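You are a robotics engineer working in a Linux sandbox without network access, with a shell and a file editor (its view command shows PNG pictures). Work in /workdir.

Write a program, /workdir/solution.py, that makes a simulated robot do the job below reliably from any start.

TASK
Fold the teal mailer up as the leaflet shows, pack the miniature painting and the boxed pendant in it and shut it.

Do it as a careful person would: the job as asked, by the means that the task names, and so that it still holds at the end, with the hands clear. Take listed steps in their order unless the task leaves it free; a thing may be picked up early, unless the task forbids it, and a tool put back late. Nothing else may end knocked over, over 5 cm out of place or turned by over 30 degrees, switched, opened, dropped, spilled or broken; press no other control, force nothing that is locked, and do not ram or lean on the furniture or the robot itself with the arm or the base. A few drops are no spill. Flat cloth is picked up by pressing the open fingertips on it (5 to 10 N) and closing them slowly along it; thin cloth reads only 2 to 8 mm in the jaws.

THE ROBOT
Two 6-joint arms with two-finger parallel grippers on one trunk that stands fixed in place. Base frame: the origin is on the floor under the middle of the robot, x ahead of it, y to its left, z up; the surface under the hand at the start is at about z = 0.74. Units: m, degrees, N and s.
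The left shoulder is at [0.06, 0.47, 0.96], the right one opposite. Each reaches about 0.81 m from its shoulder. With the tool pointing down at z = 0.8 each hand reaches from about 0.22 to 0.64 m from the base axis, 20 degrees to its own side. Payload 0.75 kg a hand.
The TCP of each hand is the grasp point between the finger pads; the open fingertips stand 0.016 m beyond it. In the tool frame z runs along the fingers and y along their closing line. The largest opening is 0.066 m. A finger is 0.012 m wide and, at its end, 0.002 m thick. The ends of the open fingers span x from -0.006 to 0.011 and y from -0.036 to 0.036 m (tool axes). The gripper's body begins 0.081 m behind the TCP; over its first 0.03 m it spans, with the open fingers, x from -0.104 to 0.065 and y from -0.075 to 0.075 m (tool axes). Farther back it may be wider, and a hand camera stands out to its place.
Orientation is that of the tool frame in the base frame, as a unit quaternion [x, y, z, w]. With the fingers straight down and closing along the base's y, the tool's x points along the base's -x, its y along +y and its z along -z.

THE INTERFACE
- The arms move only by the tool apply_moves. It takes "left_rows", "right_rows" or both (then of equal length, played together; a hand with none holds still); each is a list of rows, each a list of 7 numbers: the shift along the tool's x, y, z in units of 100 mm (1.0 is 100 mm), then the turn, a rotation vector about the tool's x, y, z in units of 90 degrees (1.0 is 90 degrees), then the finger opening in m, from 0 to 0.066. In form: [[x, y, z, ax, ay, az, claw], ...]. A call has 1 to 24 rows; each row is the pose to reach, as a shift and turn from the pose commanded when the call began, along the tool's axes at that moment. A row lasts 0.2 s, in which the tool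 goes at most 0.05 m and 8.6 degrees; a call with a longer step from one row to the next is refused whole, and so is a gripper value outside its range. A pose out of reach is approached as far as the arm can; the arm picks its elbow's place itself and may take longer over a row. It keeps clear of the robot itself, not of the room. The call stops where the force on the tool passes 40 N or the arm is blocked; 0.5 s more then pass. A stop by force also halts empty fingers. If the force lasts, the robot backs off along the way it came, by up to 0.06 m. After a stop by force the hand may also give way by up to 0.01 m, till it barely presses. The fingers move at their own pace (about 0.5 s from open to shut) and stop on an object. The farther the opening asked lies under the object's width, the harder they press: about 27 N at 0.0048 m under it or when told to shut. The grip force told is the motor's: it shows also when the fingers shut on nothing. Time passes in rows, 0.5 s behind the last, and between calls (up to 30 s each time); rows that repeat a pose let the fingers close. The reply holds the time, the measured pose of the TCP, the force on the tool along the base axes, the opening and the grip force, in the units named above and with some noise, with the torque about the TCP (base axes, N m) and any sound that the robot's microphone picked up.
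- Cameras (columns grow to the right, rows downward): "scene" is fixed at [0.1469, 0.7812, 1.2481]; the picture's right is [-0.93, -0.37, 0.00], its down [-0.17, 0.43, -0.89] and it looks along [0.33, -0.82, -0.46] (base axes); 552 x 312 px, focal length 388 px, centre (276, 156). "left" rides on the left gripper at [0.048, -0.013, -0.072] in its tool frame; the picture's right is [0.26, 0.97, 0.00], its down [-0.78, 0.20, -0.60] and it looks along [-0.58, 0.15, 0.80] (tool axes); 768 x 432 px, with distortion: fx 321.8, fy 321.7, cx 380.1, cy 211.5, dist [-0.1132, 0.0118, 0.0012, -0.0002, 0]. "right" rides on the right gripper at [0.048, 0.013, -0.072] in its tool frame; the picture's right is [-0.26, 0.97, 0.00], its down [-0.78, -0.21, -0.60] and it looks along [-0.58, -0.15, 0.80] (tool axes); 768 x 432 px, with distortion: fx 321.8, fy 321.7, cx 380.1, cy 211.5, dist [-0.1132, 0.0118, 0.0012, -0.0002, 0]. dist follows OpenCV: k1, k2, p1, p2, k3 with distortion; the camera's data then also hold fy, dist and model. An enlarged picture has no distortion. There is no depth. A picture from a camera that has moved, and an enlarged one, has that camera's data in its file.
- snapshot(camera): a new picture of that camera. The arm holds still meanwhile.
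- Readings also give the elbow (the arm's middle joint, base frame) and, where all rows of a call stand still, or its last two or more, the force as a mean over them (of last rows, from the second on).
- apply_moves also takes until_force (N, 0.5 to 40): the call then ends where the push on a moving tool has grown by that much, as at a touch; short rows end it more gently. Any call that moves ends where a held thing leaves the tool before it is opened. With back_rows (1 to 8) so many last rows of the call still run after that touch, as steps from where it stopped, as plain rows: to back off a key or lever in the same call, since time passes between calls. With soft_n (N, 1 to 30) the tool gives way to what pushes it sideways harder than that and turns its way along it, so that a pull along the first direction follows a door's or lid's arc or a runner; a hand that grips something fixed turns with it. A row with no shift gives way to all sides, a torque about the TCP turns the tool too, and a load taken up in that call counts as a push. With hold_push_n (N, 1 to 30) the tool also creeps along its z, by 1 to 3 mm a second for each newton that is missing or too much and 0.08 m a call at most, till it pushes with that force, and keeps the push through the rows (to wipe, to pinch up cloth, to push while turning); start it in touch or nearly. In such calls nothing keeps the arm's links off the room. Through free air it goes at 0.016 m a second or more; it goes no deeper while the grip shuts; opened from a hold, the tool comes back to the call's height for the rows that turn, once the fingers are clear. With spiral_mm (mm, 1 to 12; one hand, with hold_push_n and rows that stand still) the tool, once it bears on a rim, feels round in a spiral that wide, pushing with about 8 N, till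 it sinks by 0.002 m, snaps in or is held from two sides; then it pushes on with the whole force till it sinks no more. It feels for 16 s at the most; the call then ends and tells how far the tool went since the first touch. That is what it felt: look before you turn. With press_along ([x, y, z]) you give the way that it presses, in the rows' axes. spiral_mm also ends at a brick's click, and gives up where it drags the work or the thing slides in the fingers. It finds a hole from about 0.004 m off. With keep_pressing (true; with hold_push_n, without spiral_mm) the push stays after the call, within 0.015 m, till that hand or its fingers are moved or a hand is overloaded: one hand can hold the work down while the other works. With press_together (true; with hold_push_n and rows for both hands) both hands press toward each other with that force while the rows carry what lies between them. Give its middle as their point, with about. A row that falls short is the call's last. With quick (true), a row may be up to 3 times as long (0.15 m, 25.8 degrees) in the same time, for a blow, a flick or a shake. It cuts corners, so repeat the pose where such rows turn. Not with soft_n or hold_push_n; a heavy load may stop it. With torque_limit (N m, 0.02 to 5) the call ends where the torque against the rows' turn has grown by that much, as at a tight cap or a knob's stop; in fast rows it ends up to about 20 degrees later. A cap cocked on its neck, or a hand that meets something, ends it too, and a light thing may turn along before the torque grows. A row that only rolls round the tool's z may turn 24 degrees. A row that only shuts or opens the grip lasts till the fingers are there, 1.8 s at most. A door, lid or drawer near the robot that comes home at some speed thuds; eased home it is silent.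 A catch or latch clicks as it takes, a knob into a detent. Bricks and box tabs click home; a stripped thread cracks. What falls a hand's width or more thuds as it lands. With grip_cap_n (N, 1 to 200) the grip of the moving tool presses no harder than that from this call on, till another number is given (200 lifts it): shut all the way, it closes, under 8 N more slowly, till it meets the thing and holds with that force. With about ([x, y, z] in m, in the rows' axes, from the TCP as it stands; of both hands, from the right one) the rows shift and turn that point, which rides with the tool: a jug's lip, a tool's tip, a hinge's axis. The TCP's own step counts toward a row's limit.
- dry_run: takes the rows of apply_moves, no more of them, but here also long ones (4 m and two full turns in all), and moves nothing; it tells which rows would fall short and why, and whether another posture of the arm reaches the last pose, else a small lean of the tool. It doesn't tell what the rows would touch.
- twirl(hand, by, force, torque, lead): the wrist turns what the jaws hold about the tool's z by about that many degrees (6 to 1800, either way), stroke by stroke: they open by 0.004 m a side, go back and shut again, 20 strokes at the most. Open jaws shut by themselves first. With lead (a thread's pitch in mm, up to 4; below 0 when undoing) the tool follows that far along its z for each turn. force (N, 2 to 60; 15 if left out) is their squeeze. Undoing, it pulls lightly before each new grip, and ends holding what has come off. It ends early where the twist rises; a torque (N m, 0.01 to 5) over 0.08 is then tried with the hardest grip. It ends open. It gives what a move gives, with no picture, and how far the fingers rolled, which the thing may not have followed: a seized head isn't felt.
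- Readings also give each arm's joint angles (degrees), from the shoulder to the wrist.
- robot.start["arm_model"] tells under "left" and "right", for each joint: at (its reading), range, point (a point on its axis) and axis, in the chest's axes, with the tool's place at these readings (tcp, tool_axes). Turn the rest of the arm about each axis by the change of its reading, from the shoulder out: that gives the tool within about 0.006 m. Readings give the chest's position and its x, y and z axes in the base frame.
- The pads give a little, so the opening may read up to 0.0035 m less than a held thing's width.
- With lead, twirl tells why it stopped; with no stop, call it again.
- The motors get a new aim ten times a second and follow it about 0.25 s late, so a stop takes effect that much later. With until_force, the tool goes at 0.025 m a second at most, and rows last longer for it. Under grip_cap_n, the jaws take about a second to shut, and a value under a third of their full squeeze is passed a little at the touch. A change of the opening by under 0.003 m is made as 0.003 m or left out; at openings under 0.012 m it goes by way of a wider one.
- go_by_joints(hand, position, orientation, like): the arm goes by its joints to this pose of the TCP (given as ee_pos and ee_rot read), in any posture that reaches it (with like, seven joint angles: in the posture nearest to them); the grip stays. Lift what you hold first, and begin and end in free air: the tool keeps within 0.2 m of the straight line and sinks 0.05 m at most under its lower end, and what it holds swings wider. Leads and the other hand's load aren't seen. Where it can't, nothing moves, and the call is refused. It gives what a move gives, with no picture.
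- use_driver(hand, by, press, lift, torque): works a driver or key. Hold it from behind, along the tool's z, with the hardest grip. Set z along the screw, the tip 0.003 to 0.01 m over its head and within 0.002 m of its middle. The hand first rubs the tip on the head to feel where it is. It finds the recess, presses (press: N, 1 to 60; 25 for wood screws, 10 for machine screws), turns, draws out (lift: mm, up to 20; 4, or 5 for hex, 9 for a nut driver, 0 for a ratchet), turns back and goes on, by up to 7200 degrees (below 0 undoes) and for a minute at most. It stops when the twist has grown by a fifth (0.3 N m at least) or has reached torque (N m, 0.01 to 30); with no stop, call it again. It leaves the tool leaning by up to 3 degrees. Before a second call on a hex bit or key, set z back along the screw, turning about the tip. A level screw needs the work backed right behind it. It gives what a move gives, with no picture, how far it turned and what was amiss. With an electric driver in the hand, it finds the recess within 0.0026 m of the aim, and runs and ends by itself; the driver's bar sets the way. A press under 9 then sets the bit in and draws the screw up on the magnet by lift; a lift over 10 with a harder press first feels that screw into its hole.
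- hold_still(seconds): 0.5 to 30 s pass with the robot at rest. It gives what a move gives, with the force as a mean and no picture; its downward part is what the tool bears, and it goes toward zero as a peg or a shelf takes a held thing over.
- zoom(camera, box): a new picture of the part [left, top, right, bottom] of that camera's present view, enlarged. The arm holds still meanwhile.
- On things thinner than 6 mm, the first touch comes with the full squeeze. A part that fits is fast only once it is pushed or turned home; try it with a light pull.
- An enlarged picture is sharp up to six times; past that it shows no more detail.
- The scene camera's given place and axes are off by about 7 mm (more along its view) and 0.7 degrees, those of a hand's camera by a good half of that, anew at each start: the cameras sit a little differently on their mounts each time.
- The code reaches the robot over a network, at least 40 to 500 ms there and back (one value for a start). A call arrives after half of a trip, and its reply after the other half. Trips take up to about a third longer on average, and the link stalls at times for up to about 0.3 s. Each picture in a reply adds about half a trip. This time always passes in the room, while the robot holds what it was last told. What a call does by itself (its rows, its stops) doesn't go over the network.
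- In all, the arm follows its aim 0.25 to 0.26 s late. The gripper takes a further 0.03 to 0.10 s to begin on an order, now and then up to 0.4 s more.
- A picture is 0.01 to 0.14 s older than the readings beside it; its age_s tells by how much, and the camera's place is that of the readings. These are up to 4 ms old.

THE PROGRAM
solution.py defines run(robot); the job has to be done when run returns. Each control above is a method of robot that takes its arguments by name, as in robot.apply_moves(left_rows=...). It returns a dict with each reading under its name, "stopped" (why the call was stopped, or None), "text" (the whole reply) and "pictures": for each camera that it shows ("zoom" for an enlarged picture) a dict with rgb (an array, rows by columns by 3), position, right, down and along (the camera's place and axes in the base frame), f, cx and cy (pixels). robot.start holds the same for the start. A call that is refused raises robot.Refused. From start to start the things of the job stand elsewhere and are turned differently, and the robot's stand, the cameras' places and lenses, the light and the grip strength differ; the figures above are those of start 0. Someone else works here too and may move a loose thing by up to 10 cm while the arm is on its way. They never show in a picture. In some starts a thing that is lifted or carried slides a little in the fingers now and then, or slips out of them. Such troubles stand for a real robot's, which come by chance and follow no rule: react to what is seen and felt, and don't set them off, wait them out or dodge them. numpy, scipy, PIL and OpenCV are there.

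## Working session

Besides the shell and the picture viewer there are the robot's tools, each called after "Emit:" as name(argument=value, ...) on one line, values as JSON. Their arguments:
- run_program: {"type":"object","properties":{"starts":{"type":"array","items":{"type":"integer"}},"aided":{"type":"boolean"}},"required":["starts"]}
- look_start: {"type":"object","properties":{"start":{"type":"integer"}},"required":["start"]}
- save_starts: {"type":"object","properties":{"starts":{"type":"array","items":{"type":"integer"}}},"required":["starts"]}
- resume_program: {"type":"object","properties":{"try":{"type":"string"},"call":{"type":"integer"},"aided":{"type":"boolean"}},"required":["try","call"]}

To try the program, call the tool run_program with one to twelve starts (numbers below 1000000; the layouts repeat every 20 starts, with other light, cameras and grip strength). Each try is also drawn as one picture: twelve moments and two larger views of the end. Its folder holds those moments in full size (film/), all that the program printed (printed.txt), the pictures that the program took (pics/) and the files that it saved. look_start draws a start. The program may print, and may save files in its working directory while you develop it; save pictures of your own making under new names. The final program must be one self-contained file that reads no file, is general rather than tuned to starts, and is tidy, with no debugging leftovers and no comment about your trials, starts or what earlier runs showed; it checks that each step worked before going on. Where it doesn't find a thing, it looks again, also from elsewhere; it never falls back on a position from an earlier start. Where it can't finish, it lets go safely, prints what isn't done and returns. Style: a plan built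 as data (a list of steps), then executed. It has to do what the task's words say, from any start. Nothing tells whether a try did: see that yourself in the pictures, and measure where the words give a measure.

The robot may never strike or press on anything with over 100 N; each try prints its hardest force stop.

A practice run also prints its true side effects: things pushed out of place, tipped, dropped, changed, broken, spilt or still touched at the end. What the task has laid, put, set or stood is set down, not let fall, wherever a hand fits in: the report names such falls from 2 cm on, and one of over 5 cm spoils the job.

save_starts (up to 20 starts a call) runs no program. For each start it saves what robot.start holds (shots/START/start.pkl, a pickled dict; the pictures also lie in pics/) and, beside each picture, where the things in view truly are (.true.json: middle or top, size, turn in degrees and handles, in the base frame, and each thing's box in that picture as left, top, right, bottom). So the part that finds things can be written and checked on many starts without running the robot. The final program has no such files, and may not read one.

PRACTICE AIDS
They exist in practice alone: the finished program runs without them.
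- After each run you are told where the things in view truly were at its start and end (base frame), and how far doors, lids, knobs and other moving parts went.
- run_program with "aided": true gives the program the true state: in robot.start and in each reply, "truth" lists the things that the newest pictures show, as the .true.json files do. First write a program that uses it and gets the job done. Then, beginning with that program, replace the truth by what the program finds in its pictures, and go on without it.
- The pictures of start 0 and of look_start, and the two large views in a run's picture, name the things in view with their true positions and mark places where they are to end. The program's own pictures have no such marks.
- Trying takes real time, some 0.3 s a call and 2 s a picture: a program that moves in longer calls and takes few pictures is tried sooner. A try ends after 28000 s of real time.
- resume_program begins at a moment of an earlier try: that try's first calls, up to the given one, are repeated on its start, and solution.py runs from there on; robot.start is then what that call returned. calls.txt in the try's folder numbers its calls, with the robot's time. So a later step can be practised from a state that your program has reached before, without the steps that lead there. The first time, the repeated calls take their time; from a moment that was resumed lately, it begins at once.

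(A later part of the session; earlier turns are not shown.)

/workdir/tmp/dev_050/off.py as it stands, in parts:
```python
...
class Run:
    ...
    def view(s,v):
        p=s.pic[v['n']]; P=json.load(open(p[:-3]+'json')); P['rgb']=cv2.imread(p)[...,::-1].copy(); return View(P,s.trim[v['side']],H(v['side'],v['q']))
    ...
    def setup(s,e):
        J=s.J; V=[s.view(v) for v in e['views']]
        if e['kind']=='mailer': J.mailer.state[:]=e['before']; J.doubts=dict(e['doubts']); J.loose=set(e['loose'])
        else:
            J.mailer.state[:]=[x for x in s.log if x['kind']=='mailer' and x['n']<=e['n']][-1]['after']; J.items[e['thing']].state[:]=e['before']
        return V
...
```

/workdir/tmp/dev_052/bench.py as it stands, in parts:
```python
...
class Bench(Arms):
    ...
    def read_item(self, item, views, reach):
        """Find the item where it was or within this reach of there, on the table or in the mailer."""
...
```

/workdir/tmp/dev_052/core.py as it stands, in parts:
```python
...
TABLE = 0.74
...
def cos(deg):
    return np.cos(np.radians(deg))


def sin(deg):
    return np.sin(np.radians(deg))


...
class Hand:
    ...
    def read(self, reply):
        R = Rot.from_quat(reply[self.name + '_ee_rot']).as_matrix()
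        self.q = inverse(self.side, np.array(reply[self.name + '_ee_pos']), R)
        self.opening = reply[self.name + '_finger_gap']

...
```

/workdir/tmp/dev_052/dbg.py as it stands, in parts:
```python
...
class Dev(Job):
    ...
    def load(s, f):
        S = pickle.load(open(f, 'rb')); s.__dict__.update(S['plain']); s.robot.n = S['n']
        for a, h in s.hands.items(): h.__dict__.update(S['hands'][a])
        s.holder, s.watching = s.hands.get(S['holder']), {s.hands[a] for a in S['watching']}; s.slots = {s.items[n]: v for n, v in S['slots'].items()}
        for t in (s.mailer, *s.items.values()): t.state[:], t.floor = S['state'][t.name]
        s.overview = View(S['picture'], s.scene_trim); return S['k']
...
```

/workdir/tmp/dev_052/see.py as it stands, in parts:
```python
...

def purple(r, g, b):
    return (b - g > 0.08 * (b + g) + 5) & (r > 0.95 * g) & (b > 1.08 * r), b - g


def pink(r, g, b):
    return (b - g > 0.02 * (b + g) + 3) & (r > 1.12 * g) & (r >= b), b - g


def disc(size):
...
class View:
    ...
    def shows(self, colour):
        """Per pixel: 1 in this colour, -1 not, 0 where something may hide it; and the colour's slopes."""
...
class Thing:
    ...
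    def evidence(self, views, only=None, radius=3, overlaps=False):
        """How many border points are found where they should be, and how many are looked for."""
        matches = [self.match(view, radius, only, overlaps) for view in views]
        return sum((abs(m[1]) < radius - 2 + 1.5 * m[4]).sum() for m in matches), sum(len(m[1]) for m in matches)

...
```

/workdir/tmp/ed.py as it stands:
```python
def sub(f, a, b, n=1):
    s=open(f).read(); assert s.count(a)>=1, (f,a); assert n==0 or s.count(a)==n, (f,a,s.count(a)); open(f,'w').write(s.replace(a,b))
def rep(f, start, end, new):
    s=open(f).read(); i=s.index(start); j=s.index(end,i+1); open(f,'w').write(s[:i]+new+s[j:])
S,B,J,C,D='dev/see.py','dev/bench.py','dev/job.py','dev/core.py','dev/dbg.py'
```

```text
truly, at the start (base frame, m): teal mailer middle [0.396, -0.177, 0.741], turned -100.0 degrees; miniature painting middle [0.389, 0.216, 0.748], turned -91.0 degrees; teal mailer inside top [0.4, -0.177, 0.743], turned -100.0 degrees; boxed pendant middle [0.338, -0.437, 0.749], turned -67.0 degrees; teal mailer right inner wall middle [0.364, -0.357, 0.741], turned to -0.0 degrees (shut 90.0, open 0.0); teal mailer right wall top middle [0.369, -0.325, 0.741], turned to -0.0 degrees (shut 90.0, open 0.0); teal mailer right outer wall middle [0.375, -0.293, 0.741], turned to -0.0 degrees (shut 90.0, open 0.0); teal mailer right back ear middle [0.455, -0.296, 0.741], turned to 0.0 degrees (shut 90.0, open 0.0); teal mailer right front ear middle [0.299, -0.268, 0.741], turned to -0.0 degrees (shut 90.0, open 0.0); teal mailer right lid wing middle [0.537, -0.302, 0.741], turned to 0.0 degrees (shut 90.0, open 0.0); teal mailer back wall middle [0.476, -0.191, 0.741], turned to -0.0 degrees (shut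 90.0, open 0.0); teal mailer left front ear middle [0.337, -0.057, 0.741], turned to -0.0 degrees (shut 90.0, open 0.0); teal mailer front wall middle [0.316, -0.162, 0.741], turned to 0.0 degrees (shut 90.0, open 0.0); teal mailer lid middle [0.554, -0.205, 0.741], turned to -0.0 degrees (shut 90.0, open 0.0); teal mailer left inner wall middle [0.428, 0.003, 0.741], turned to -0.0 degrees (shut 90.0, open 0.0); teal mailer left wall top middle [0.423, -0.028, 0.741], turned to -0.0 degrees (shut 90.0, open 0.0)
truly, at the end (base frame, m): teal mailer right wall top middle [0.359, -0.095, 0.8], turned to 90.7 degrees (shut 90.0, open 0.0); teal mailer left wall top middle [0.356, 0.075, 0.8], turned to 90.5 degrees (shut 90.0, open 0.0); teal mailer right outer wall middle [0.359, -0.099, 0.771], turned to 89.5 degrees (shut 90.0, open 0.0); teal mailer right inner wall middle [0.359, -0.091, 0.772], turned to 88.6 degrees (shut 90.0, open 0.0); teal mailer right lid wing middle [0.36, -0.085, 0.777], turned to 95.3 degrees (shut 90.0, open 0.0); teal mailer left outer wall middle [0.356, 0.078, 0.771], turned to 89.5 degrees (shut 90.0, open 0.0); teal mailer left inner wall middle [0.356, 0.071, 0.772], turned to 88.8 degrees (shut 90.0, open 0.0); teal mailer left lid wing middle [0.357, 0.065, 0.777], turned to 95.2 degrees (shut 90.0, open 0.0); teal mailer lid middle [0.358, -0.01, 0.798], turned to 91.4 degrees (shut 90.0, open 0.0); teal mailer front wall middle [0.305, -0.011, 0.771], turned to 89.3 degrees (shut 90.0, open 0.0); teal mailer tuck flap middle [0.308, -0.011, 0.77], turned to 88.1 degrees (shut 90.0, open 0.0); teal mailer back wall middle [0.408, -0.009, 0.771], turned to 91.1 degrees (shut 90.0, open 0.0)
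truly, parts that move: teal mailer right inner wall turns from 90 (shut) to 0 (open) degrees: -0 at the start, -0.1 to 109.9 on the way, 88.6 at the end; teal mailer right wall top turns from 90 (shut) to 0 (open) degrees: -0 at the start, -0 to 98.2 on the way, 90.7 at the end; teal mailer right outer wall turns from 90 (shut) to 0 (open) degrees: -0 at the start, -0.1 to 90.5 on the way, 89.5 at the end; teal mailer right back ear turns from 90 (shut) to 0 (open) degrees: 0 at the start, -9.5 to 156.8 on the way, 89.5 at the end; teal mailer right front ear turns from 90 (shut) to 0 (open) degrees: -0 at the start, -19.4 to 158.2 on the way, 89.4 at the end; teal mailer right lid wing turns from 90 (shut) to 0 (open) degrees: 0 at the start, 0 to 172 on the way, 95.3 at the end; teal mailer back wall turns from 90 (shut) to 0 (open) degrees: -0 at the start, -0 to 91.3 on the way, 91.1 at the end; teal mailer left front ear turns from 90 (shut) to 0 (open) degrees: -0 at the start, -19.4 to 162.3 on the way, 89.4 at the end
step 32, 1369 s, real 1541 s; pack the boxed pendant: the boxed pendant has been moved | pack the boxed pendant x3 True

start 19: the program ran to its end; ended at 1198 s after 662 calls; force stops 0; side effects: none; picture: runs/052_start19/film.png
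truly, at the start (base frame, m): teal mailer middle [0.341, -0.128, 0.741], turned -63.0 degrees; miniature painting middle [0.376, 0.237, 0.748], turned -84.0 degrees; teal mailer inside top [0.345, -0.126, 0.743], turned -63.0 degrees; boxed pendant middle [0.34, -0.381, 0.749], turned -93.0 degrees; teal mailer left back ear middle [0.364, 0.004, 0.741], turned to 0.0 degrees (shut 90.0, open 0.0); teal mailer left inner wall middle [0.258, 0.036, 0.741], turned to -0.0 degrees (shut 90.0, open 0.0); teal mailer left wall top middle [0.273, 0.007, 0.741], turned to -0.0 degrees (shut 90.0, open 0.0); teal mailer left outer wall middle [0.288, -0.022, 0.741], turned to -0.0 degrees (shut 90.0, open 0.0); teal mailer left lid wing middle [0.44, 0.033, 0.741], turned to 0.0 degrees (shut 90.0, open 0.0); teal mailer right inner wall middle [0.424, -0.291, 0.741], turned to -0.0 degrees (shut 90.0, open 0.0); teal mailer right wall top middle [0.409, -0.262, 0.741], turned to -0.0 degrees (shut 90.0, open 0.0); teal mailer right outer wall middle [0.394, -0.233, 0.741], turned to -0.0 degrees (shut 90.0, open 0.0); teal mailer back wall middle [0.413, -0.091, 0.741], turned to -0.0 degrees (shut 90.0, open 0.0); teal mailer right front ear middle [0.319, -0.259, 0.741], turned to -0.0 degrees (shut 90.0, open 0.0); teal mailer right back ear middle [0.461, -0.187, 0.741], turned to 0.0 degrees (shut 90.0, open 0.0); teal mailer left front ear middle [0.222, -0.068, 0.741], turned to -0.0 degrees (shut 90.0, open 0.0)
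truly, at the end (base frame, m): teal mailer middle [0.369, 0.001, 0.741], turned -91.0 degrees; teal mailer left wall top middle [0.37, 0.086, 0.801], turned to 89.7 degrees (shut 90.0, open 0.0); teal mailer right wall top middle [0.368, -0.084, 0.8], turned to 91.0 degrees (shut 90.0, open 0.0); teal mailer left outer wall middle [0.37, 0.09, 0.771], turned to 89.5 degrees (shut 90.0, open 0.0); teal mailer right outer wall middle [0.368, -0.087, 0.771], turned to 89.5 degrees (shut 90.0, open 0.0); teal mailer left inner wall middle [0.369, 0.083, 0.772], turned to 89.6 degrees (shut 90.0, open 0.0); teal mailer right inner wall middle [0.368, -0.08, 0.772], turned to 88.3 degrees (shut 90.0, open 0.0); teal mailer left lid wing middle [0.371, 0.076, 0.777], turned to 94.7 degrees (shut 90.0, open 0.0); teal mailer right lid wing middle [0.369, -0.074, 0.777], turned to 94.3 degrees (shut 90.0, open 0.0); teal mailer lid middle [0.369, 0.001, 0.798], turned to 91.4 degrees (shut 90.0, open 0.0); teal mailer front wall middle [0.317, 0.002, 0.771], turned to 89.3 degrees (shut 90.0, open 0.0); teal mailer tuck flap middle [0.32, 0.002, 0.77], turned to 88.1 degrees (shut 90.0, open 0.0); teal mailer back wall middle [0.42, 0.001, 0.771], turned to 91.2 degrees (shut 90.0, open 0.0)
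truly, parts that move: teal mailer left back ear turns from 90 (shut) to 0 (open) degrees: 0 at the start, -10 to 153.6 on the way, 89.5 at the end; teal mailer left inner wall turns from 90 (shut) to 0 (open) degrees: -0 at the start, -0.1 to 109.4 on the way, 89.6 at the end; teal mailer left wall top turns from 90 (shut) to 0 (open) degrees: -0 at the start, -0 to 94.2 on the way, 89.7 at the end; teal mailer left outer wall turns from 90 (shut) to 0 (open) degrees: -0 at the start, -0.1 to 90.6 on the way, 89.5 at the end; teal mailer left lid wing turns from 90 (shut) to 0 (open) degrees: 0 at the start, 0 to 172 on the way, 94.7 at the end; teal mailer right inner wall turns from 90 (shut) to 0 (open) degrees: -0 at the start, -0.1 to 109.7 on the way, 88.3 at the end; teal mailer right wall top turns from 90 (shut) to 0 (open) degrees: -0 at the start, -0 to 98.2 on the way, 91 at the end; teal mailer right outer wall turns from 90 (shut) to 0 (open) degrees: -0 at the start, -0.1 to 90.5 on the way, 89.5 at the end
step 32, 1197 s, real 1430 s; pack the miniature painting: the miniature painting is not under the hand | pack the miniature painting x2 True
```

```bash
cd /workdir
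for s in 28 7; do echo == $s; awk '/ACT pack the min/{p=1} p{print} /STEP 30/{exit}' runs/052_start$s/log.txt | grep -v "NOTE" | cut -c1-170 | awk 'NR>6' | head -${N:-22}; done; grep -h "ITEM" runs/052_start{23,25,16,18,19,7,28}/log.txt | grep " 75[12]\.\]" | cut -c12-130 | head -30
```

```text
== 28
 549   987   mv  l [330.  20.   6.] e[ 0.3 -0.6 -0.4] g66 [366 -4 -89] 
 550   988   mv  l [330.  20.   6.] e[ 0.5 -0.2 -0.4] g46 [366 -4 -89] 
 551   990   mv  l [330.  20.  76.] e[ 1.4  0.1 -1.2] g46 [366 -4 -89] 
 552   992   mv  l [130. -60.  95.] e[ 3.3 -1.9 -2.3] g46 [366 -4 -89] 
 554   992 LOOK True ['170/189', '268/283'] [366.6   0.7 -89.4]  off [ 0.6  4.7 -0.4] lwt 92/89 liw 87/90 llw 98/95 rlw 97/94
 555   994   mv  l [ 31. -30.  90.] e[ 1.1 -1.5 -1.4] g46 [367 -4 -89] 
 556   995   mv  l [31. -6. 76.] e[ 2.7  2.2 -0. ] g46 [367 -4 -89] 
 557   997   mv  l [31. -1. 20.] e[-0.7  0.1 -0.1] g46 [367 -4 -89] 
 558   999   mv  l [31. -1.  8.] e[-1.9  1.   0.5] g46 [367 -4 -89] 
 559  1000   mv  l [31. -1.  8.] e[-2.1  2.   0.6] g59 [364 0 -91] 
 560  1002   mv  l [ 31. -25.  95.] e[-1.  -1.4  0.3] g59 [364 1 -92] 
 561  1003   mv  l [ 20. -35. 110.] e[-1.7 -1.6  0.7] g66 [364 1 -92] 
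 562  1003 ITEM miniature painting True ['75/98'] [366.2  33.3 -90.7] (array([367.,  31., 751.]), -91.0, 0)
 563  1005   mv  l [100. -50. 140.] e[-1.1  2.7 -1.7] g66 [364 1 -92] 
 565  1011   mv  l [200. -44. 170.] e[-1.1 -0.1 -0.4] g66 [364 1 -92] 
 568  1011 LOOK True ['173/201', '264/276', '261/280'] [363.5   4.3 -91.5]  off [-0.5  3.3  0.5] lwt 92/89 liw 87/90 llw 99/95 rlw 97/94
 568  1011 STEP 29 pack the miniature painting True x1 [364 1 -92] bw=90 fw=90 lbe=89 lfe=89 liw=90 llw=95 low=90 lwt=89 rbe=89 rfe=89 riw=89 rlw=94 row=90 rwt=90
 569  1011 ITEM boxed pendant True ['26/104'] [ 435.2 -251.6   89.2] (array([ 432., -263.,  749.]), -91.0, 0)
 569  1011 ACT pack the boxed pendant
 570  1016   mv  r [263.  73. 110.] e[-2.2  0.1 -0.9] g66 [364 1 -92] 
 572  1016 ITEM boxed pendant True ['102/103', '101/104'] [ 431.5 -260.    89.4] (array([ 432., -263.,  749.]), -91.0, 0)
 573  1018   mv  r [263.  75.  45.] e[-0.1  0.6  1.3] g66 [364 1 -92] 
== 7
 520   952   mv  l [295.  58.   6.] e[-1.1  0.7  0.4] g66 [370 -8 -89] 
 521   953   mv  l [295.  58.   6.] e[-1.7  0.8  0.2] g46 [370 -8 -89] 
 522   955   mv  l [295.  58.  76.] e[-0.5  1.  -1.2] g46 [370 -8 -89] 
 523   957   mv  l [130. -60.  95.] e[ 0.5  0.9 -1.8] g46 [370 -8 -89] 
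 525   957 LOOK True ['202/219', '266/277'] [366.1  -5.  -89. ]  off [-3.9  3.   0.1] llw 98/95
 526   959   mv  l [ 31. -30.  90.] e[ 2.5 -0.9  1. ] g46 [370 -8 -89] 
 527   960   mv  l [31. -6. 76.] e[ 1.7  3.5 -0.3] g46 [370 -8 -89] 
 528   961   mv  l [31. -1. 20.] e[-0.7 -1.6  0.1] g46 [370 -8 -89] 
 529   963   mv  l [31. -1.  8.] e[-1.3 -0.2  1.5] g46 [370 -8 -89] 
 530   964   mv  l [31. -1.  8.] e[-3.   1.1  1.9] g59 [368 -4 -91] 
 531   966   mv  l [ 31. -25.  95.] e[-1.2 -4.2 -0. ] g59 [368 -3 -91] 
 532   968   mv  l [ 20. -35. 110.] e[-2.  -4.2  2.7] g66 [368 -3 -91] 
 533   968 ITEM miniature painting True ['78/95'] [362.7  29.5 -89.4] (array([368.,  27., 751.]), -90.0, 0)
 534   969   mv  l [100. -50. 140.] e[ 0.3  1.9 -1.1] g66 [368 -3 -91] 
 536   975   mv  l [206. -42. 170.] e[-1.2 -0.6 -3. ] g66 [368 -3 -91] 
 539   975 LOOK True ['266/274', '243/252', '254/278'] [363.6  -1.  -90.6]  off [-4.4  2.   0.4] llw 98/95
 539   975 STEP 29 pack the miniature painting True x1 [368 -3 -91] bw=90 fw=90 lbe=89 lfe=89 liw=89 llw=95 low=90 lwt=91 rbe=89 rfe=89 riw=88 rlw=95 row=90 rwt=92
 540   975 ITEM boxed pendant True ['0/104'] [ 435.4 -388.4   -9.2] (array([ 431., -381.,  749.]), -100.0, 0)
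 540   975 ACT pack the boxed pendant
 541   980   mv  r [380.  70. 110.] e[-2.3 -0.2 -1.6] g66 [368 -3 -91] 
 543   980 ITEM boxed pendant True ['104/104', '102/104'] [ 427.8 -379.3   -9.3] (array([ 431., -381.,  749.]), -100.0, 0)
 544   982   mv  r [378.  68.  45.] e[-0.6 -0.6 -0. ] g66 [368 -3 -91] 
ITEM miniature painting True ['81/110'] [357.   29.4 -89.9] (array([355.,  30., 751.]), -89.0, 0)
ITEM boxed pendant True ['103/104'] [358.2 -28.9 -89.5] (array([356., -28., 752.]), -89.0, 0)
ITEM miniature painting True ['29/46'] [420.9  32.6 -83.9] (array([365.,  31., 751.]), -92.0, 0)
ITEM boxed pendant True ['100/103'] [358.7 -33.9 -92.3] (array([357., -34., 752.]), -92.0, 0)
ITEM miniature painting True ['89/112'] [365.3  47.4 -90.5] (array([368.,  42., 751.]), -91.0, 0)
ITEM boxed pendant True ['101/101'] [361.  -17.1 -90.1] (array([364., -22., 752.]), -91.0, 0)
ITEM miniature painting True ['97/119'] [363.6  24.1 -90.3] (array([368.,  23., 751.]), -90.0, 0)
ITEM boxed pendant True ['101/103'] [367.3 -33.3 -89.6] (array([371., -34., 752.]), -90.0, 0)
ITEM miniature painting True ['76/97'] [372.6  31.1 -90.2] (array([374.,  33., 751.]), -90.0, 0)
ITEM boxed pendant True ['104/104'] [373.4 -26.4 -92. ] (array([374., -25., 752.]), -92.0, 0)
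ITEM miniature painting True ['78/95'] [362.7  29.5 -89.4] (array([368.,  27., 751.]), -90.0, 0)
ITEM boxed pendant True ['103/104'] [361.9 -34.6 -89.4] (array([368., -37., 752.]), -90.0, 0)
ITEM miniature painting True ['75/98'] [366.2  33.3 -90.7] (array([367.,  31., 751.]), -91.0, 0)
ITEM boxed pendant True ['96/104'] [360.8 -29.  -90.4] (array([363., -32., 752.]), -90.0, 0)
```

```bash
cd /workdir; for s in 28 7; do echo == $s; awk '/STEP 30/{p=1} p{print}' runs/052_start$s/log.txt | cut -c1-150 | awk '/ACT shut/{q=1} q' | grep -v "mv  . \[1[0-9][0-9]\.\|mv  . \[20" | head -34; done; for s in 30 12 15; do echo == $s;  awk '/ACT pack the min/{p=1} p{print}' runs/052_start$s/log.txt | grep ITEM | sed -n 3,8p | cut -c1-170; done
```

```text
== 28
 613  1075 ACT shut the lid
 618  1087 LOOK True ['171/198', '228/251'] [362.3  -0.4 -89.3]  off [ 0.3  5.6 -0.3] lwt 92/89 liw 87/90 llw 97/95 rlw 99/94
 619  1089   mv  l [ 8. 70. 45.] e[0.2 0.7 0.7] g0 [362 -6 -89] 
 620  1090   mv  l [ 8. 56. 45.] e[ 1.7  1.7 -0.5] g0 [362 -6 -89] 
 621  1091   mv  l [ 8. 56. 45.] e[ 2.   1.4 -0.8] g0 [362 -6 -89] 
 623  1091 LOOK True ['177/202', '231/253'] [362.3  -0.4 -89.3]  off [ 0.3  5.6 -0.3] lwt 92/89 liw 87/90 rlw 100/94
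 625  1096   mv  r [ 12.  16. 240.] e[-0.   0.  -0.1] g66 [362 -6 -89] 
 626  1098   mv  r [  2.  16. 198.] e[ 0.7  1.8 -0.6] g66 [362 -6 -89] 
 627  1099   mv  r [  2.   7. 182.] e[ 0.3 -0.2  2.3] g66 f[ 0. -1. -1.] [362 -6 -89] l=4 tf=58
 628  1100   mv  r [  2.  -0. 166.] e[ 0.2 -0.6 -1.3] g62 f[-1.  0. -5.] [362 -6 -89] l=6 tf=81
 629  1101   mv  r [  2.  -3. 150.] e[ 0.  -3.  -1.6] g50 f[-1. -1. -5.] [362 -6 -89] l=9 tf=99
 630  1102   mv  r [  2.  -5. 139.] e[-0.4  1.1  1.4] g44 f[-2.  1. -5.] [362 -5 -89] tf=111
 631  1103   mv  r [  2. -15. 131.] e[-0.9  0.7  0.3] g45 f[-1.  1. -5.] [362 -5 -89] l=13 tf=114
 632  1104   mv  r [  2. -24. 120.] e[-0.8  3.3  3.1] g45 f[-0.  1. -5.] [362 -5 -89] l=20
 633  1106   mv  r [  2. -32. 106.] e[-0.7  3.4  3.5] g45 f[ 1.  1. -5.] [362 -5 -89] l=29 tf=117
 634  1107   mv  r [  2. -36.  94.] e[0.4 2.1 1.9] g45 f[ 1.  1. -6.] [362 -5 -89] l=39
 635  1108 NOTE ['stopped in row 2 (right hand): the held thing left the tool; the commanded pose is now the measured one']
 636  1109   mv  r [  2. -38.  86.] e[1.1 0.8 2.5] g42 f[ 1.  1. -7.] [361 -6 -89] l=46 tf=120
 637  1110   mv  r [  2. -39.  80.] e[1.3 0.3 1. ] g42 f[-1.  3. -7.] [361 -6 -89] l=53
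 638  1112 NOTE ['stopped in row 2 (right hand): the held thing left the tool; the commanded pose is now the measured one']
 639  1112   mv  r [  2. -40.  74.] e[ 0.7  0.7 -0.8] g41 f[-3.  4. -7.] [361 -6 -89] l=60
 640  1114   mv  r [  2. -41.  70.] e[0.1 1.8 1.7] g39 f[-3.  4. -6.] [360 -6 -89] l=62 tf=123
 641  1115 NOTE ['stopped in row 3 (right hand): the held thing left the tool; the commanded pose is now the measured one']
 642  1116   mv  r [  2. -46.  68.] e[1.9 4.6 0.3] g36 f[ 0.  3. -2.] [359 -7 -89] l=67 tf=126
 643  1118   mv  r [ 2. -9. 74.] e[ 3.   0.3 -0.7] g66 f[ 0. -1. -4.] [352 -8 -88] l=77 tf=100
 644  1119   mv  r [  2. -10.  67.] e[0.8 1.7 5.1] g66 f[-2.  1. -6.] [352 -6 -88] l=79
 645  1120   mv  r [  2. -11.  62.] e[-1.2  3.1  9.6] g65 f[ -4.   3. -10.] [353 -4 -88] 
 646  1122   mv  r [  2. -11.  61.] e[-1.4  3.2 10.5] g66 f[  0.   0. -10.] [353 -4 -88] 
 648  1133   mv  r [  2. -11. 141.] e[3.6 1.7 1.2] g66 [350 -5 -89] llw=98
 655  1149 LOOK True ['190/228', '113/156', '152/177'] [349.8  -0.7 -88.6] l=86 tf=89 off [0.8 4.3 0.4] lwt 92/89 liw 87/90 rlw 100/94
 655  1149 STEP 32 shut the lid True x1 [349 -5 -89] bw=90 fw=89 lbe=89 lfe=89 liw=90 llw=96 low=90 lwt=89 l=79 rbe=89 rfe=89 riw=89 rlw=94 row=90 rwt
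== 7
 585  1040 ACT shut the lid
 590  1053 LOOK True ['259/268', '222/254'] [363.9 -10.4 -89.6]  off [-4.1  2.6  0.4] llw 98/95
 591  1055   mv  l [ 8. 70. 45.] e[-1.9 -1.7  1.3] g0 [368 -13 -90] 
 592  1056   mv  l [ 8. 56. 45.] e[ 2.6  2.5 -2.2] g0 [368 -13 -90] 
 593  1057   mv  l [ 8. 56. 45.] e[ 2.6  2.4 -1.9] g0 [368 -13 -90] 
 595  1057 LOOK True ['237/246', '216/248'] [363.9 -10.2 -89.6]  off [-4.1  2.8  0.4] llw 99/95
 597  1062   mv  r [ 12.  15. 241.] e[ 1.  -1.  -0.2] g66 [368 -13 -90] 
 598  1063   mv  r [  2.  15. 199.] e[ 0.5 -0.3  0.6] g66 [368 -13 -90] 
 599  1064   mv  r [  2.   5. 181.] e[0.2 0.4 2.1] g66 f[ 0. -1. -1.] [368 -13 -90] l=4 tf=59
 600  1066   mv  r [  2.  -2. 166.] e[ 0.1 -0.4 -0.8] g61 f[-1. -0. -5.] [368 -13 -90] l=6 tf=81
 601  1067   mv  r [  2.  -4. 150.] e[-1.9 -3.4 -1.1] g51 f[-1. -1. -5.] [368 -11 -90] l=10 tf=97
 602  1068   mv  r [  2.  -6. 139.] e[-2.1 -1.8  0.9] g45 f[-0.  0. -5.] [368 -11 -90] l=11 tf=108
 603  1069   mv  r [  2. -15. 131.] e[-0.4  1.1  1.3] g45 f[ 0.  1. -5.] [368 -11 -90] l=14 tf=111
 604  1070   mv  r [  2. -25. 120.] e[0.4 3.6 2.1] g46 f[ 1.  1. -5.] [369 -12 -90] l=20 tf=114
 605  1071   mv  r [  2. -33. 106.] e[0.7 4.3 3.2] g46 f[ 1.  1. -5.] [369 -12 -90] l=29 tf=116
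 606  1073   mv  r [  2. -37.  94.] e[1.5 3.8 1.8] g45 f[ 1.  1. -6.] [368 -12 -90] l=39 tf=118
 607  1074   mv  r [  2. -38.  86.] e[1.7 3.1 2.3] g44 f[ 1.  1. -7.] [368 -12 -90] l=45 tf=120
 608  1076 NOTE ['stopped in row 2 (right hand): the held thing left the tool; the commanded pose is now the measured one']
 609  1077 NOTE ['stopped in row 1 (right hand): the held thing left the tool; the commanded pose is now the measured one']
 610  1078   mv  r [  2. -40.  80.] e[ 1.6  0.7 -5.3] g41 f[-1.  2. -7.] [367 -12 -90] l=58
 611  1079   mv  r [  2. -41.  74.] e[ 1.5  2.1 -0.6] g41 f[ 2.  0. -3.] [367 -12 -90] 
 612  1080   mv  r [  2. -42.  70.] e[1.6 3.4 2.2] g38 f[ 2.  0. -2.] [367 -13 -90] l=61 tf=125
 613  1082 NOTE ['stopped in row 3 (right hand): the held thing left the tool; the commanded pose is now the measured one']
 614  1083   mv  r [  2. -46.  68.] e[2.5 7.2 1.9] g36 f[-0.  3. -2.] [366 -13 -90] l=64 tf=126
 615  1084   mv  r [  2. -10.  74.] e[ 3.4  1.2 -1.3] g66 f[-0. -1. -4.] [360 -14 -90] l=78 tf=100
 616  1085   mv  r [  2. -11.  67.] e[0.6 1.9 4.6] g66 f[-2.  0. -6.] [360 -11 -90] 
 617  1086   mv  r [  2. -11.  62.] e[-1.2  3.   9.3] g66 f[ -4.   2. -10.] [360 -10 -90] 
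 618  1088   mv  r [  2. -11.  61.] e[-1.3  3.2 10.3] g66 f[  0.   0. -10.] [360 -9 -90] 
 620  1099   mv  r [  2. -11. 141.] e[2.  0.1 0. ] g66 [357 -10 -90] llw=99
 624  1115   mv  l [211. -42. 170.] e[-0.5 -1.3  1.3] g65 [357 -10 -90] 
 627  1115 LOOK True ['321/339', '194/208', '197/214'] [353.5  -8.6 -89.9] l=78 tf=104 off [-3.5  1.4  0.1]
 627  1115 ACT shut the lid
 632  1130 LOOK True ['320/338', '197/211'] [353.8  -7.  -89.8]  off [-3.2  3.   0.2] tf 105/99
 633  1132   mv  l [ 8. 70. 45.] e[ 0.3 -1.1  0.6] g0 [357 -10 -90] 
== 30
 640  1158 ITEM miniature painting False ['0/152'] [382.4 -10.5 -83.9] (array([369.,  24., 751.]), -86.0, 0)
 646  1164 ITEM miniature painting False ['0/116'] [382.4 -10.5 -83.9] (array([369.,  24., 751.]), -86.0, 0)
 650  1171 ITEM miniature painting False ['17/127', '7/105'] [390.    0.  -83.9] (array([369.,  24., 751.]), -86.0, 0)
 650  1171 ITEM miniature painting False ['0/0', '0/128'] [ 390.  -360.   -83.9] (array([369.,  24., 751.]), -86.0, 0)
 650  1171 ITEM miniature painting False ['0/121', '0/0'] [390.  360.  -83.9] (array([369.,  24., 751.]), -86.0, 0)
 653  1173 ITEM miniature painting False ['0/121', '0/0', '0/120', '0/0'] [390.  360.  -83.9] (array([369.,  24., 751.]), -86.0, 0)
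== 12
 548  1077 ITEM miniature painting False ['19/157'] [363.   -6.7 -90.1] (array([370.,  28., 751.]), -91.0, 0)
 555  1086 ITEM miniature painting False ['0/151'] [363.   -6.7 -90.1] (array([370.,  28., 751.]), -91.0, 0)
 559  1094 ITEM miniature painting False ['24/122', '3/125'] [390.    0.  -90.1] (array([370.,  28., 751.]), -91.0, 0)
 559  1094 ITEM miniature painting False ['0/0', '0/127'] [ 390.  -360.   -90.1] (array([370.,  28., 751.]), -91.0, 0)
 559  1094 ITEM miniature painting False ['0/127', '0/0'] [390.  360.  -90.1] (array([370.,  28., 751.]), -91.0, 0)
 562  1097 ITEM miniature painting False ['0/127', '0/0', '0/101', '0/0'] [390.  360.  -90.1] (array([370.,  28., 751.]), -91.0, 0)
== 15
 544  1182 ITEM miniature painting False ['3/112'] [370.3 -13.6 -90.5] (array([372.,  17., 751.]), -91.0, 0)
 550  1189 ITEM miniature painting False ['1/103'] [370.3 -13.6 -90.5] (array([372.,  17., 751.]), -91.0, 0)
 554  1199 ITEM miniature painting False ['0/114', '4/127'] [390.    0.  -90.5] (array([372.,  17., 751.]), -91.0, 0)
 554  1199 ITEM miniature painting False ['0/0', '0/127'] [ 390.  -360.   -90.5] (array([372.,  17., 751.]), -91.0, 0)
 554  1199 ITEM miniature painting False ['0/127', '0/0'] [390.  360.  -90.5] (array([372.,  17., 751.]), -91.0, 0)
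 557  1203 ITEM miniature painting False ['0/127', '0/0', '0/129', '0/0'] [390.  360.  -90.5] (array([372.,  17., 751.]), -91.0, 0)
```

```bash
cd /workdir; for s in 28 7; do echo == $s; awk '/ACT pack the box/{p=1} p{print} /STEP 30/{exit}' runs/052_start$s/log.txt | cut -c1-150 | sed -n 9,19p; done; cat > tmp/t18.py <<'E'
exec(open('/workdir/dev/off.py').read())
ims=[]
for s in (28,7,30,12,15,25):
    R=Run(f'052_start{s}')
    es=[e for e in R.log if e['kind']=='item' and len(e['views'])==1 and e['views'][0]['side']]
    e=es[-1] if s in (28,7) else es[0]
    V=R.setup(e); im=cv2.imread(R.pic[e['views'][0]['n']]); 
    m=V[0].shows(purple)[0]; im2=im.copy(); im2[m>0]=(255,0,255); im2[m==0]//=3
    ims+=[im[:260,150:620],im2[:260,150:620]]
cv2.imwrite('/workdir/tmp/m.png',np.vstack([np.hstack(ims[i:i+4]) for i in range(0,12,4)]))
E
python3 tmp/t18.py
```

```text
== 28
 579  1024   mv  r [262.  75.  76.] e[ 0.6 -2.4 -3.4] g51 [364 1 -92] 
 580  1026   mv  r [130. -60.  95.] e[ 3.4 -0.7 -1.6] g51 [364 1 -92] 
 582  1026 LOOK True ['178/255', '264/275'] [362.9   3.7 -91.5]  off [-1.1  2.7  0.5] lwt 92/89 llw 98/95 rlw 98/94
 583  1028   mv  r [ 31. -30.  90.] e[ 3.  -1.6 -0.9] g51 [364 1 -92] 
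 584  1029   mv  r [31. -6. 76.] e[ 0.6  2.5 -0.1] g51 [364 1 -92] 
 585  1030   mv  r [31. -1. 20.] e[-0.4 -0.9  0.3] g51 [364 1 -92] 
 586  1032   mv  r [31. -1.  8.] e[-1.8 -0.1  1. ] g51 [364 1 -91] 
 587  1034   mv  r [31. -1.  8.] e[-0.8 -0.1  1.1] g60 [360 -5 -89] 
 588  1036   mv  r [ 31. -25.  95.] e[-1.2 -2.3  1. ] g60 [360 -5 -89] 
 589  1037   mv  r [ 20. -35. 110.] e[-3.  -2.5  3.8] g66 [360 -5 -89] 
 590  1037 ITEM boxed pendant True ['96/104'] [360.8 -29.  -90.4] (array([363., -32., 752.]), -90.0, 0)
== 7
 550   988   mv  r [378.  69.  76.] e[ 1.6  0.5 -0.2] g51 [368 -3 -91] 
 551   990   mv  r [130. -60.  95.] e[3.1 1.2 0.1] g51 [368 -3 -91] 
 553   990 LOOK True ['264/271', '245/254'] [364.2  -2.6 -90.5]  off [-3.8  0.4  0.5] llw 99/95
 554   992   mv  r [ 31. -30.  90.] e[ 3.  -0.4 -0.6] g51 [368 -3 -91] 
 555   993   mv  r [31. -6. 76.] e[ 2.   3.7 -0.1] g51 [368 -3 -91] 
 556   995   mv  r [31. -1. 20.] e[ 0.  -1.7 -1. ] g51 [367 -4 -90] 
 557   996   mv  r [31. -1.  8.] e[-1.5 -0.   1.8] g51 [367 -5 -90] 
 558   998   mv  r [31. -1.  8.] e[-2.9  2.   1.8] g60 [365 -9 -89] 
 559  1000   mv  r [ 31. -25.  95.] e[-1.3 -1.5 -0.3] g60 [365 -9 -89] 
 560  1001   mv  r [ 20. -35. 110.] e[-1.8 -2.5  0.4] g66 [365 -9 -89] 
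 561  1001 ITEM boxed pendant True ['103/104'] [361.9 -34.6 -89.4] (array([368., -37., 752.]), -90.0, 0)
```

View /workdir/tmp/m.png

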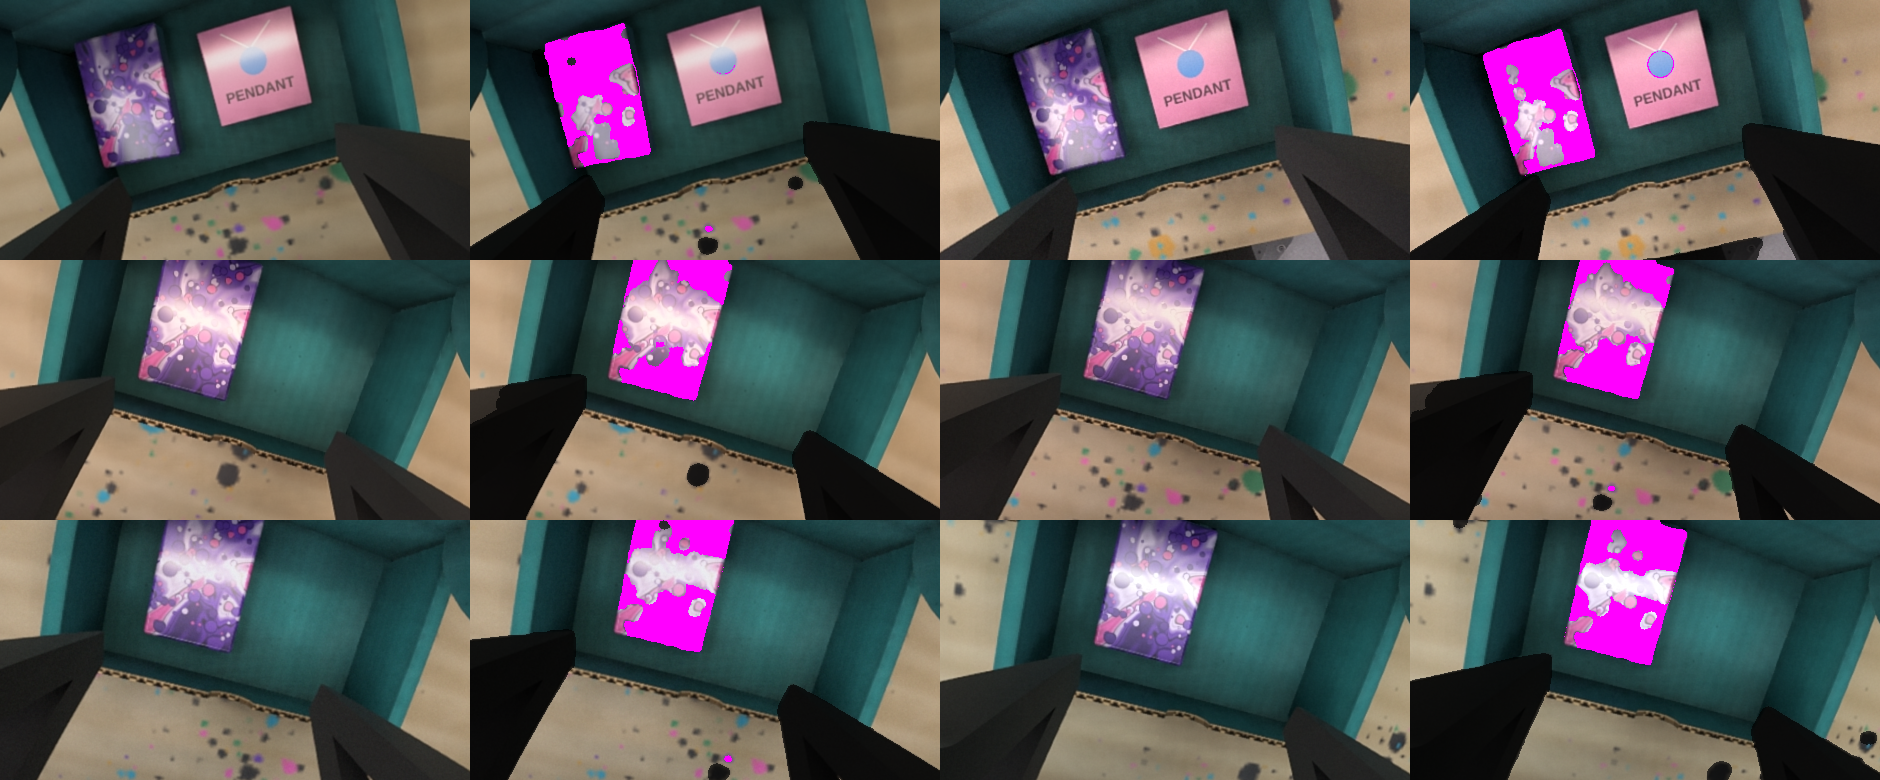

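```bash
cd /workdir; cat > tmp/t19.py <<'E'
import pickle,numpy as np,sys
for s in sys.argv[1:]:
    L=pickle.load(open(f'/workdir/runs/{s}/views.pkl','rb')); o=''
    for e in L:
        if e['kind']=='item' and len(e['views'])==1 and e['views'][0]['side']:
            T=e['truth']; m=T['teal mailer']; a=np.radians(m['yaw']); R=np.array([[np.cos(a),np.sin(a)],[-np.sin(a),np.cos(a)]])
            o+=f" |{e['n']}"
            for n in ('miniature painting','boxed pendant'):
                p=R@(np.array(T[n]['centre'][:2])-m['centre'][:2])*1000
                if abs(p[0])<90: o+=f" {n[0]}({p[0]:.0f},{p[1]:.0f},{(T[n]['yaw']-m['yaw']+45)%90-45:.0f})"
    print(s,o[:200])
E
python3 tmp/t19.py 052_start{23,25,7,28,16,18,19} 050_start{1,14}; grep -n "finger\|f1\|f2" dev/sim.py | head -12
```

```text
052_start23  |587 m(-28,-1,2) |621 m(-38,1,0) b(27,-1,-1)
052_start25  |580 m(-29,5,1) |608 m(-40,11,-2) b(28,2,-1)
052_start7  |533 m(-30,-1,1) |561 m(-47,5,-2) b(28,3,-1)
052_start28  |562 m(-30,2,1) |590 m(-49,9,-7) b(27,3,-1)
052_start16  |559 m(-29,2,1) |606 m(-50,9,-6) b(27,2,-1)
052_start18  |583 m(-27,1,1) |666 m(-40,5,-1) b(26,5,-1)
052_start19  |570 m(-28,2,2) |598 m(-40,5,0) b(26,4,-2)
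050_start1  |299 |578 m(-29,1,2) |605 m(-39,6,-1) b(29,2,-3)
050_start14  |674 m(-30,2,2) |702 m(-42,3,2) b(29,-2,0)
58:        fin=''.join(f'<body name="{h}f{s}" {B}><inertial pos="0 0 0" mass="0.05" diaginertia="1e-5 1e-5 1e-5"/><joint name="{h}f{s}" type="slide" axis="0 {s} 0" range="0 0.034" damping="150" armature="1"/><geom name="{h} finger{s}" type="mesh" mesh="fin{s}" class="hand" friction=".55" {ct}/></body>' for s in(1,-1))
64:        act+=''.join(f'<position name="{h}{i}" joint="{h}{i}" kp="{KP[i]}"/>' for i in range(6))+f'<position name="{h}g" joint="{h}f1" kp="22000" forcerange="-54 54"/>'
65:        eq+=f'<joint joint1="{h}f1" joint2="{h}f-1" solref="0.004 1" solimp=".99 .999 .001"/>'
85:        hand=[i for i,n in enumerate(names) if n.split()[-1] in('rail','motor','d405','cam','forearm','finger1','finger-1')]
86:        s.pairs=[(i,j) for i in hand for j in range(m.ngeom) if (j not in hand and 'finger' not in names[i]) or (j in hand and j>i and names[i].split()[0]!=names[j].split()[0])]
105:            if 'finger' in b: a,b=b,a
106:            if 'finger' in a and 'finger' not in b: s.near['~'+a.split()[0][0]+':'+b]=0
113:            p,R=fk(h,d.qpos[s.ji[h]]-s.dq[h]); r[h+'_ee_pos']=p; r[h+'_ee_rot']=Rot.from_matrix(R).as_quat(); r[h+'_finger_gap']=2*d.joint(h+'f1').qpos[0]
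```

```bash
cd /workdir; cat > tmp/t20.py <<'E'
exec(open('/workdir/dev/off.py').read())
for name in sys.argv[1:]:
    R=Run(name); o=''; n=0; errs=[]
    for e in R.log:
        if e['kind']!='item' or e['thing']!='miniature painting': continue
        hands=[v for v in e['views'] if v['side']]
        if len(e['views'])>2 and e['n']>30 or len(hands)>1 and e['n']>30: continue
        if e['n']>30 and n>26: break
        try: V=R.setup(e)
        except IndexError:
            V=[R.view(v) for v in e['views']]; R.J.mailer.state[:]=[x for x in R.log if x['kind']=='mailer'][0]['after']; R.J.items[e['thing']].state[:]=e['before']
        I=R.J.items[e['thing']]; I.floor=TABLE; ok=R.J.read_item(I,V,e['reach']); t=e['truth'][I.name]; n+=1
        d=np.linalg.norm(I.state[:2]-t['centre'][:2])*1000; d0=np.linalg.norm(e['after'][:2]-t['centre'][:2])*1000
        g,tr=I.evidence(V,radius=4); kind='P' if len(V)==1 and hands else 'H' if hands else 'S'
        if kind=='P' or ok!=e['ok'] or abs(d-d0)>2.5: o+=f" {e['n']}{kind}:{'ok' if e['ok'] else 'no'}{d0:.0f}>{'ok' if ok else 'no'}{d:.0f}({g}/{tr})"
    print(name,n,o[:330])
E
python3 - <<'E'
exec(open('/workdir/tmp/ed.py').read())
rep(S,"def purple(r","def pink(",'''def purple(r, g, b):
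    """The painting's colour, and the glare between patches of it."""
    mask = (b - g > 0.08 * (b + g) + 5) & (r > 0.95 * g) & (b > 1.08 * r)
    amid = cv2.blur(np.float32(mask), (81, 81)) > 0.08
    return mask | amid & (np.minimum(r, b) > 0.9 * g) & (g > 110), b - g + (r - g) / 2


''')
E
(python3 tmp/t20.py 052_start{30,12,15,25,23,7} > tmp/a.txt 2>&1 & python3 tmp/t20.py 052_start{28,16,18,19,22,37} > tmp/b.txt 2>&1; wait); cat tmp/a.txt tmp/b.txt
```

```text
052_start30 25  384S:ok12>ok8(88/124) 640P:no37>ok8(86/96) 660P:no31>ok8(87/101) 680P:no31>ok9(85/101) 700P:no31>ok8(97/107) 720P:no31>ok8(88/102) 740P:no31>ok8(83/98) 760P:no31>ok8(79/98) 780P:no31>ok8(87/101)
052_start12 25  24H:ok4>ok6(136/247) 28S:ok11>ok8(58/124) 548P:no35>ok7(90/101) 569P:no33>ok7(90/103) 590P:no33>ok7(94/106) 611P:no33>ok7(91/103) 632P:no33>ok7(90/104) 653P:no33>ok7(92/106) 674P:no33>ok7(94/106) 695P:no33>ok7(93/105)
052_start15 21  544P:no31>ok2(85/92) 564P:no29>ok2(87/94) 584P:no29>ok2(88/96) 617P:no29>ok2(86/96)
052_start25 10  48S:ok24>ok19(34/130) 553S:no6>ok48(15/151) 580P:ok56>ok4(97/104)
052_start23 11  28S:ok11>ok7(67/126) 47S:ok13>ok8(66/124) 327S:ok12>ok8(60/124) 565S:ok12>ok8(63/125) 587P:ok2>ok2(99/109)
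052_start7 10  24H:ok6>no228(0/365) 533P:ok6>ok6(87/96)
052_start28 11  28S:ok10>ok7(77/101) 562P:ok2>ok2(89/99)
052_start16 11  318S:ok16>ok19(48/67) 559P:ok6>ok6(102/112)
052_start18 10  25H:ok4>no216(0/336) 583P:ok5>ok4(109/118)
052_start19 13  28S:ok3>ok14(12/105) 49S:ok3>ok6(67/85) 525S:no2>ok43(7/29) 534H:no3>ok1(75/184) 570P:ok2>ok2(87/99)
052_start22 6  28S:ok13>ok6(65/130) 47S:ok17>ok6(86/127)
052_start37 7  48S:ok14>ok6(85/141) 374S:ok7>no7(77/136)
```

```bash
cd /workdir; cat > tmp/t21.py <<'E'
exec(open('/workdir/dev/off.py').read())
ims=[]
for s,n in ((7,24),(18,25),(19,525),(25,553)):
    R=Run(f'052_start{s}'); es=[e for e in R.log if e['n']==n and e['thing']=='miniature painting']; e=es[-1]
    print(s,[(x['ok'],x['before'].round(2)) for x in es],len(e['views']))
    for v in e['views']:
        V=R.view(v); im=cv2.imread(R.pic[v['n']]); m=V.shows(purple)[0]; im[m>0]=(255,0,255); ims.append(cv2.resize(im,(480,270)))
ims+=[ims[0]*0]*(-len(ims)%3)
cv2.imwrite('/workdir/tmp/m.png',np.vstack([np.hstack(ims[i:i+3]) for i in range(0,len(ims),3)]))
E
python3 tmp/t21.py; grep -h "ITEM min" runs/052_start{7,18}/log.txt | head -3 | cut -c1-170; awk '$1>=522 && $1<=540' runs/052_start19/log.txt | cut -c1-170
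```

```text
7 [(True, array([0.39, 0.  , 0.  ]))] 4
18 [(True, array([0.39, 0.  , 0.  ]))] 4
19 [(False, array([0.44, 0.26, 1.57]))] 1
25 [(False, array([0.44, 0.26, 1.57]))] 1
  24    48 ITEM miniature painting True ['140/164', '111/128', '24/28', '115/145', '76/85'] [389.9 230.6  65.4] (array([395., 228., 748.]), -114.0, 0)
  28    48 ITEM miniature painting True ['55/133'] [396.5 227.6  65.6] (array([395., 228., 748.]), -114.0, 0)
  31    56 ITEM miniature painting True ['79/112', '103/132'] [389.3 230.3  65.5] (array([395., 228., 748.]), -114.0, 0)
 524   975 LOOK True ['154/166', '273/281', '269/278'] [370.   -0.2 -90. ]  off [-0.  -1.2 -0. ] liw 87/90 llw 99/95 rlw 97/95
 525   975 ITEM miniature painting False ['7/57'] [440. 260.  90.] (array([442., 261., 748.]), -90.0, 0)
 527   983   mv  l [280. -70. 200.] e[ 0.7 -0.4 -0.7] g66 r [280. -70. 200.] e[ 0.2  0.6 -2.3] g66 [370 1 -90] 
 529   983 ITEM miniature painting True ['95/125', '0/0'] [444.4 259.3  90. ] (array([442., 261., 748.]), -90.0, 0)
 531   990   mv  l [200. -50. 170.] e[-0.2  0.8  1.3] g66 r [200. -50. 170.] e[-1.1 -0.5  0.2] g66 [370 1 -90] 
 531   990 ACT pack the miniature painting
 532   994   mv  l [260.  74. 110.] e[-0.4  0.1  0.1] g66 [370 1 -90] 
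 534   994 ITEM miniature painting False ['81/113', '10/75'] [444.4 259.3  90. ] (array([442., 261., 748.]), -90.0, 0)
 534   994 TROUBLE pack the miniature painting: the miniature painting is not under the hand
 535   996   mv  l [259.  74. 110.] e[ 1.1 -1.8 -1.8] g66 [370 1 -90] 
 536   997   mv  l [259.  74. 110.] e[ 1.2 -2.1 -1.8] g66 [370 1 -90] 
 537   999   mv  l [260.  52. 176.] e[-0.1 -0.7 -1.6] g66 [370 1 -90] 
 539  1007   mv  l [200. -50. 170.] e[ 0.1 -1.3 -0.7] g66 [370 1 -90] 
```

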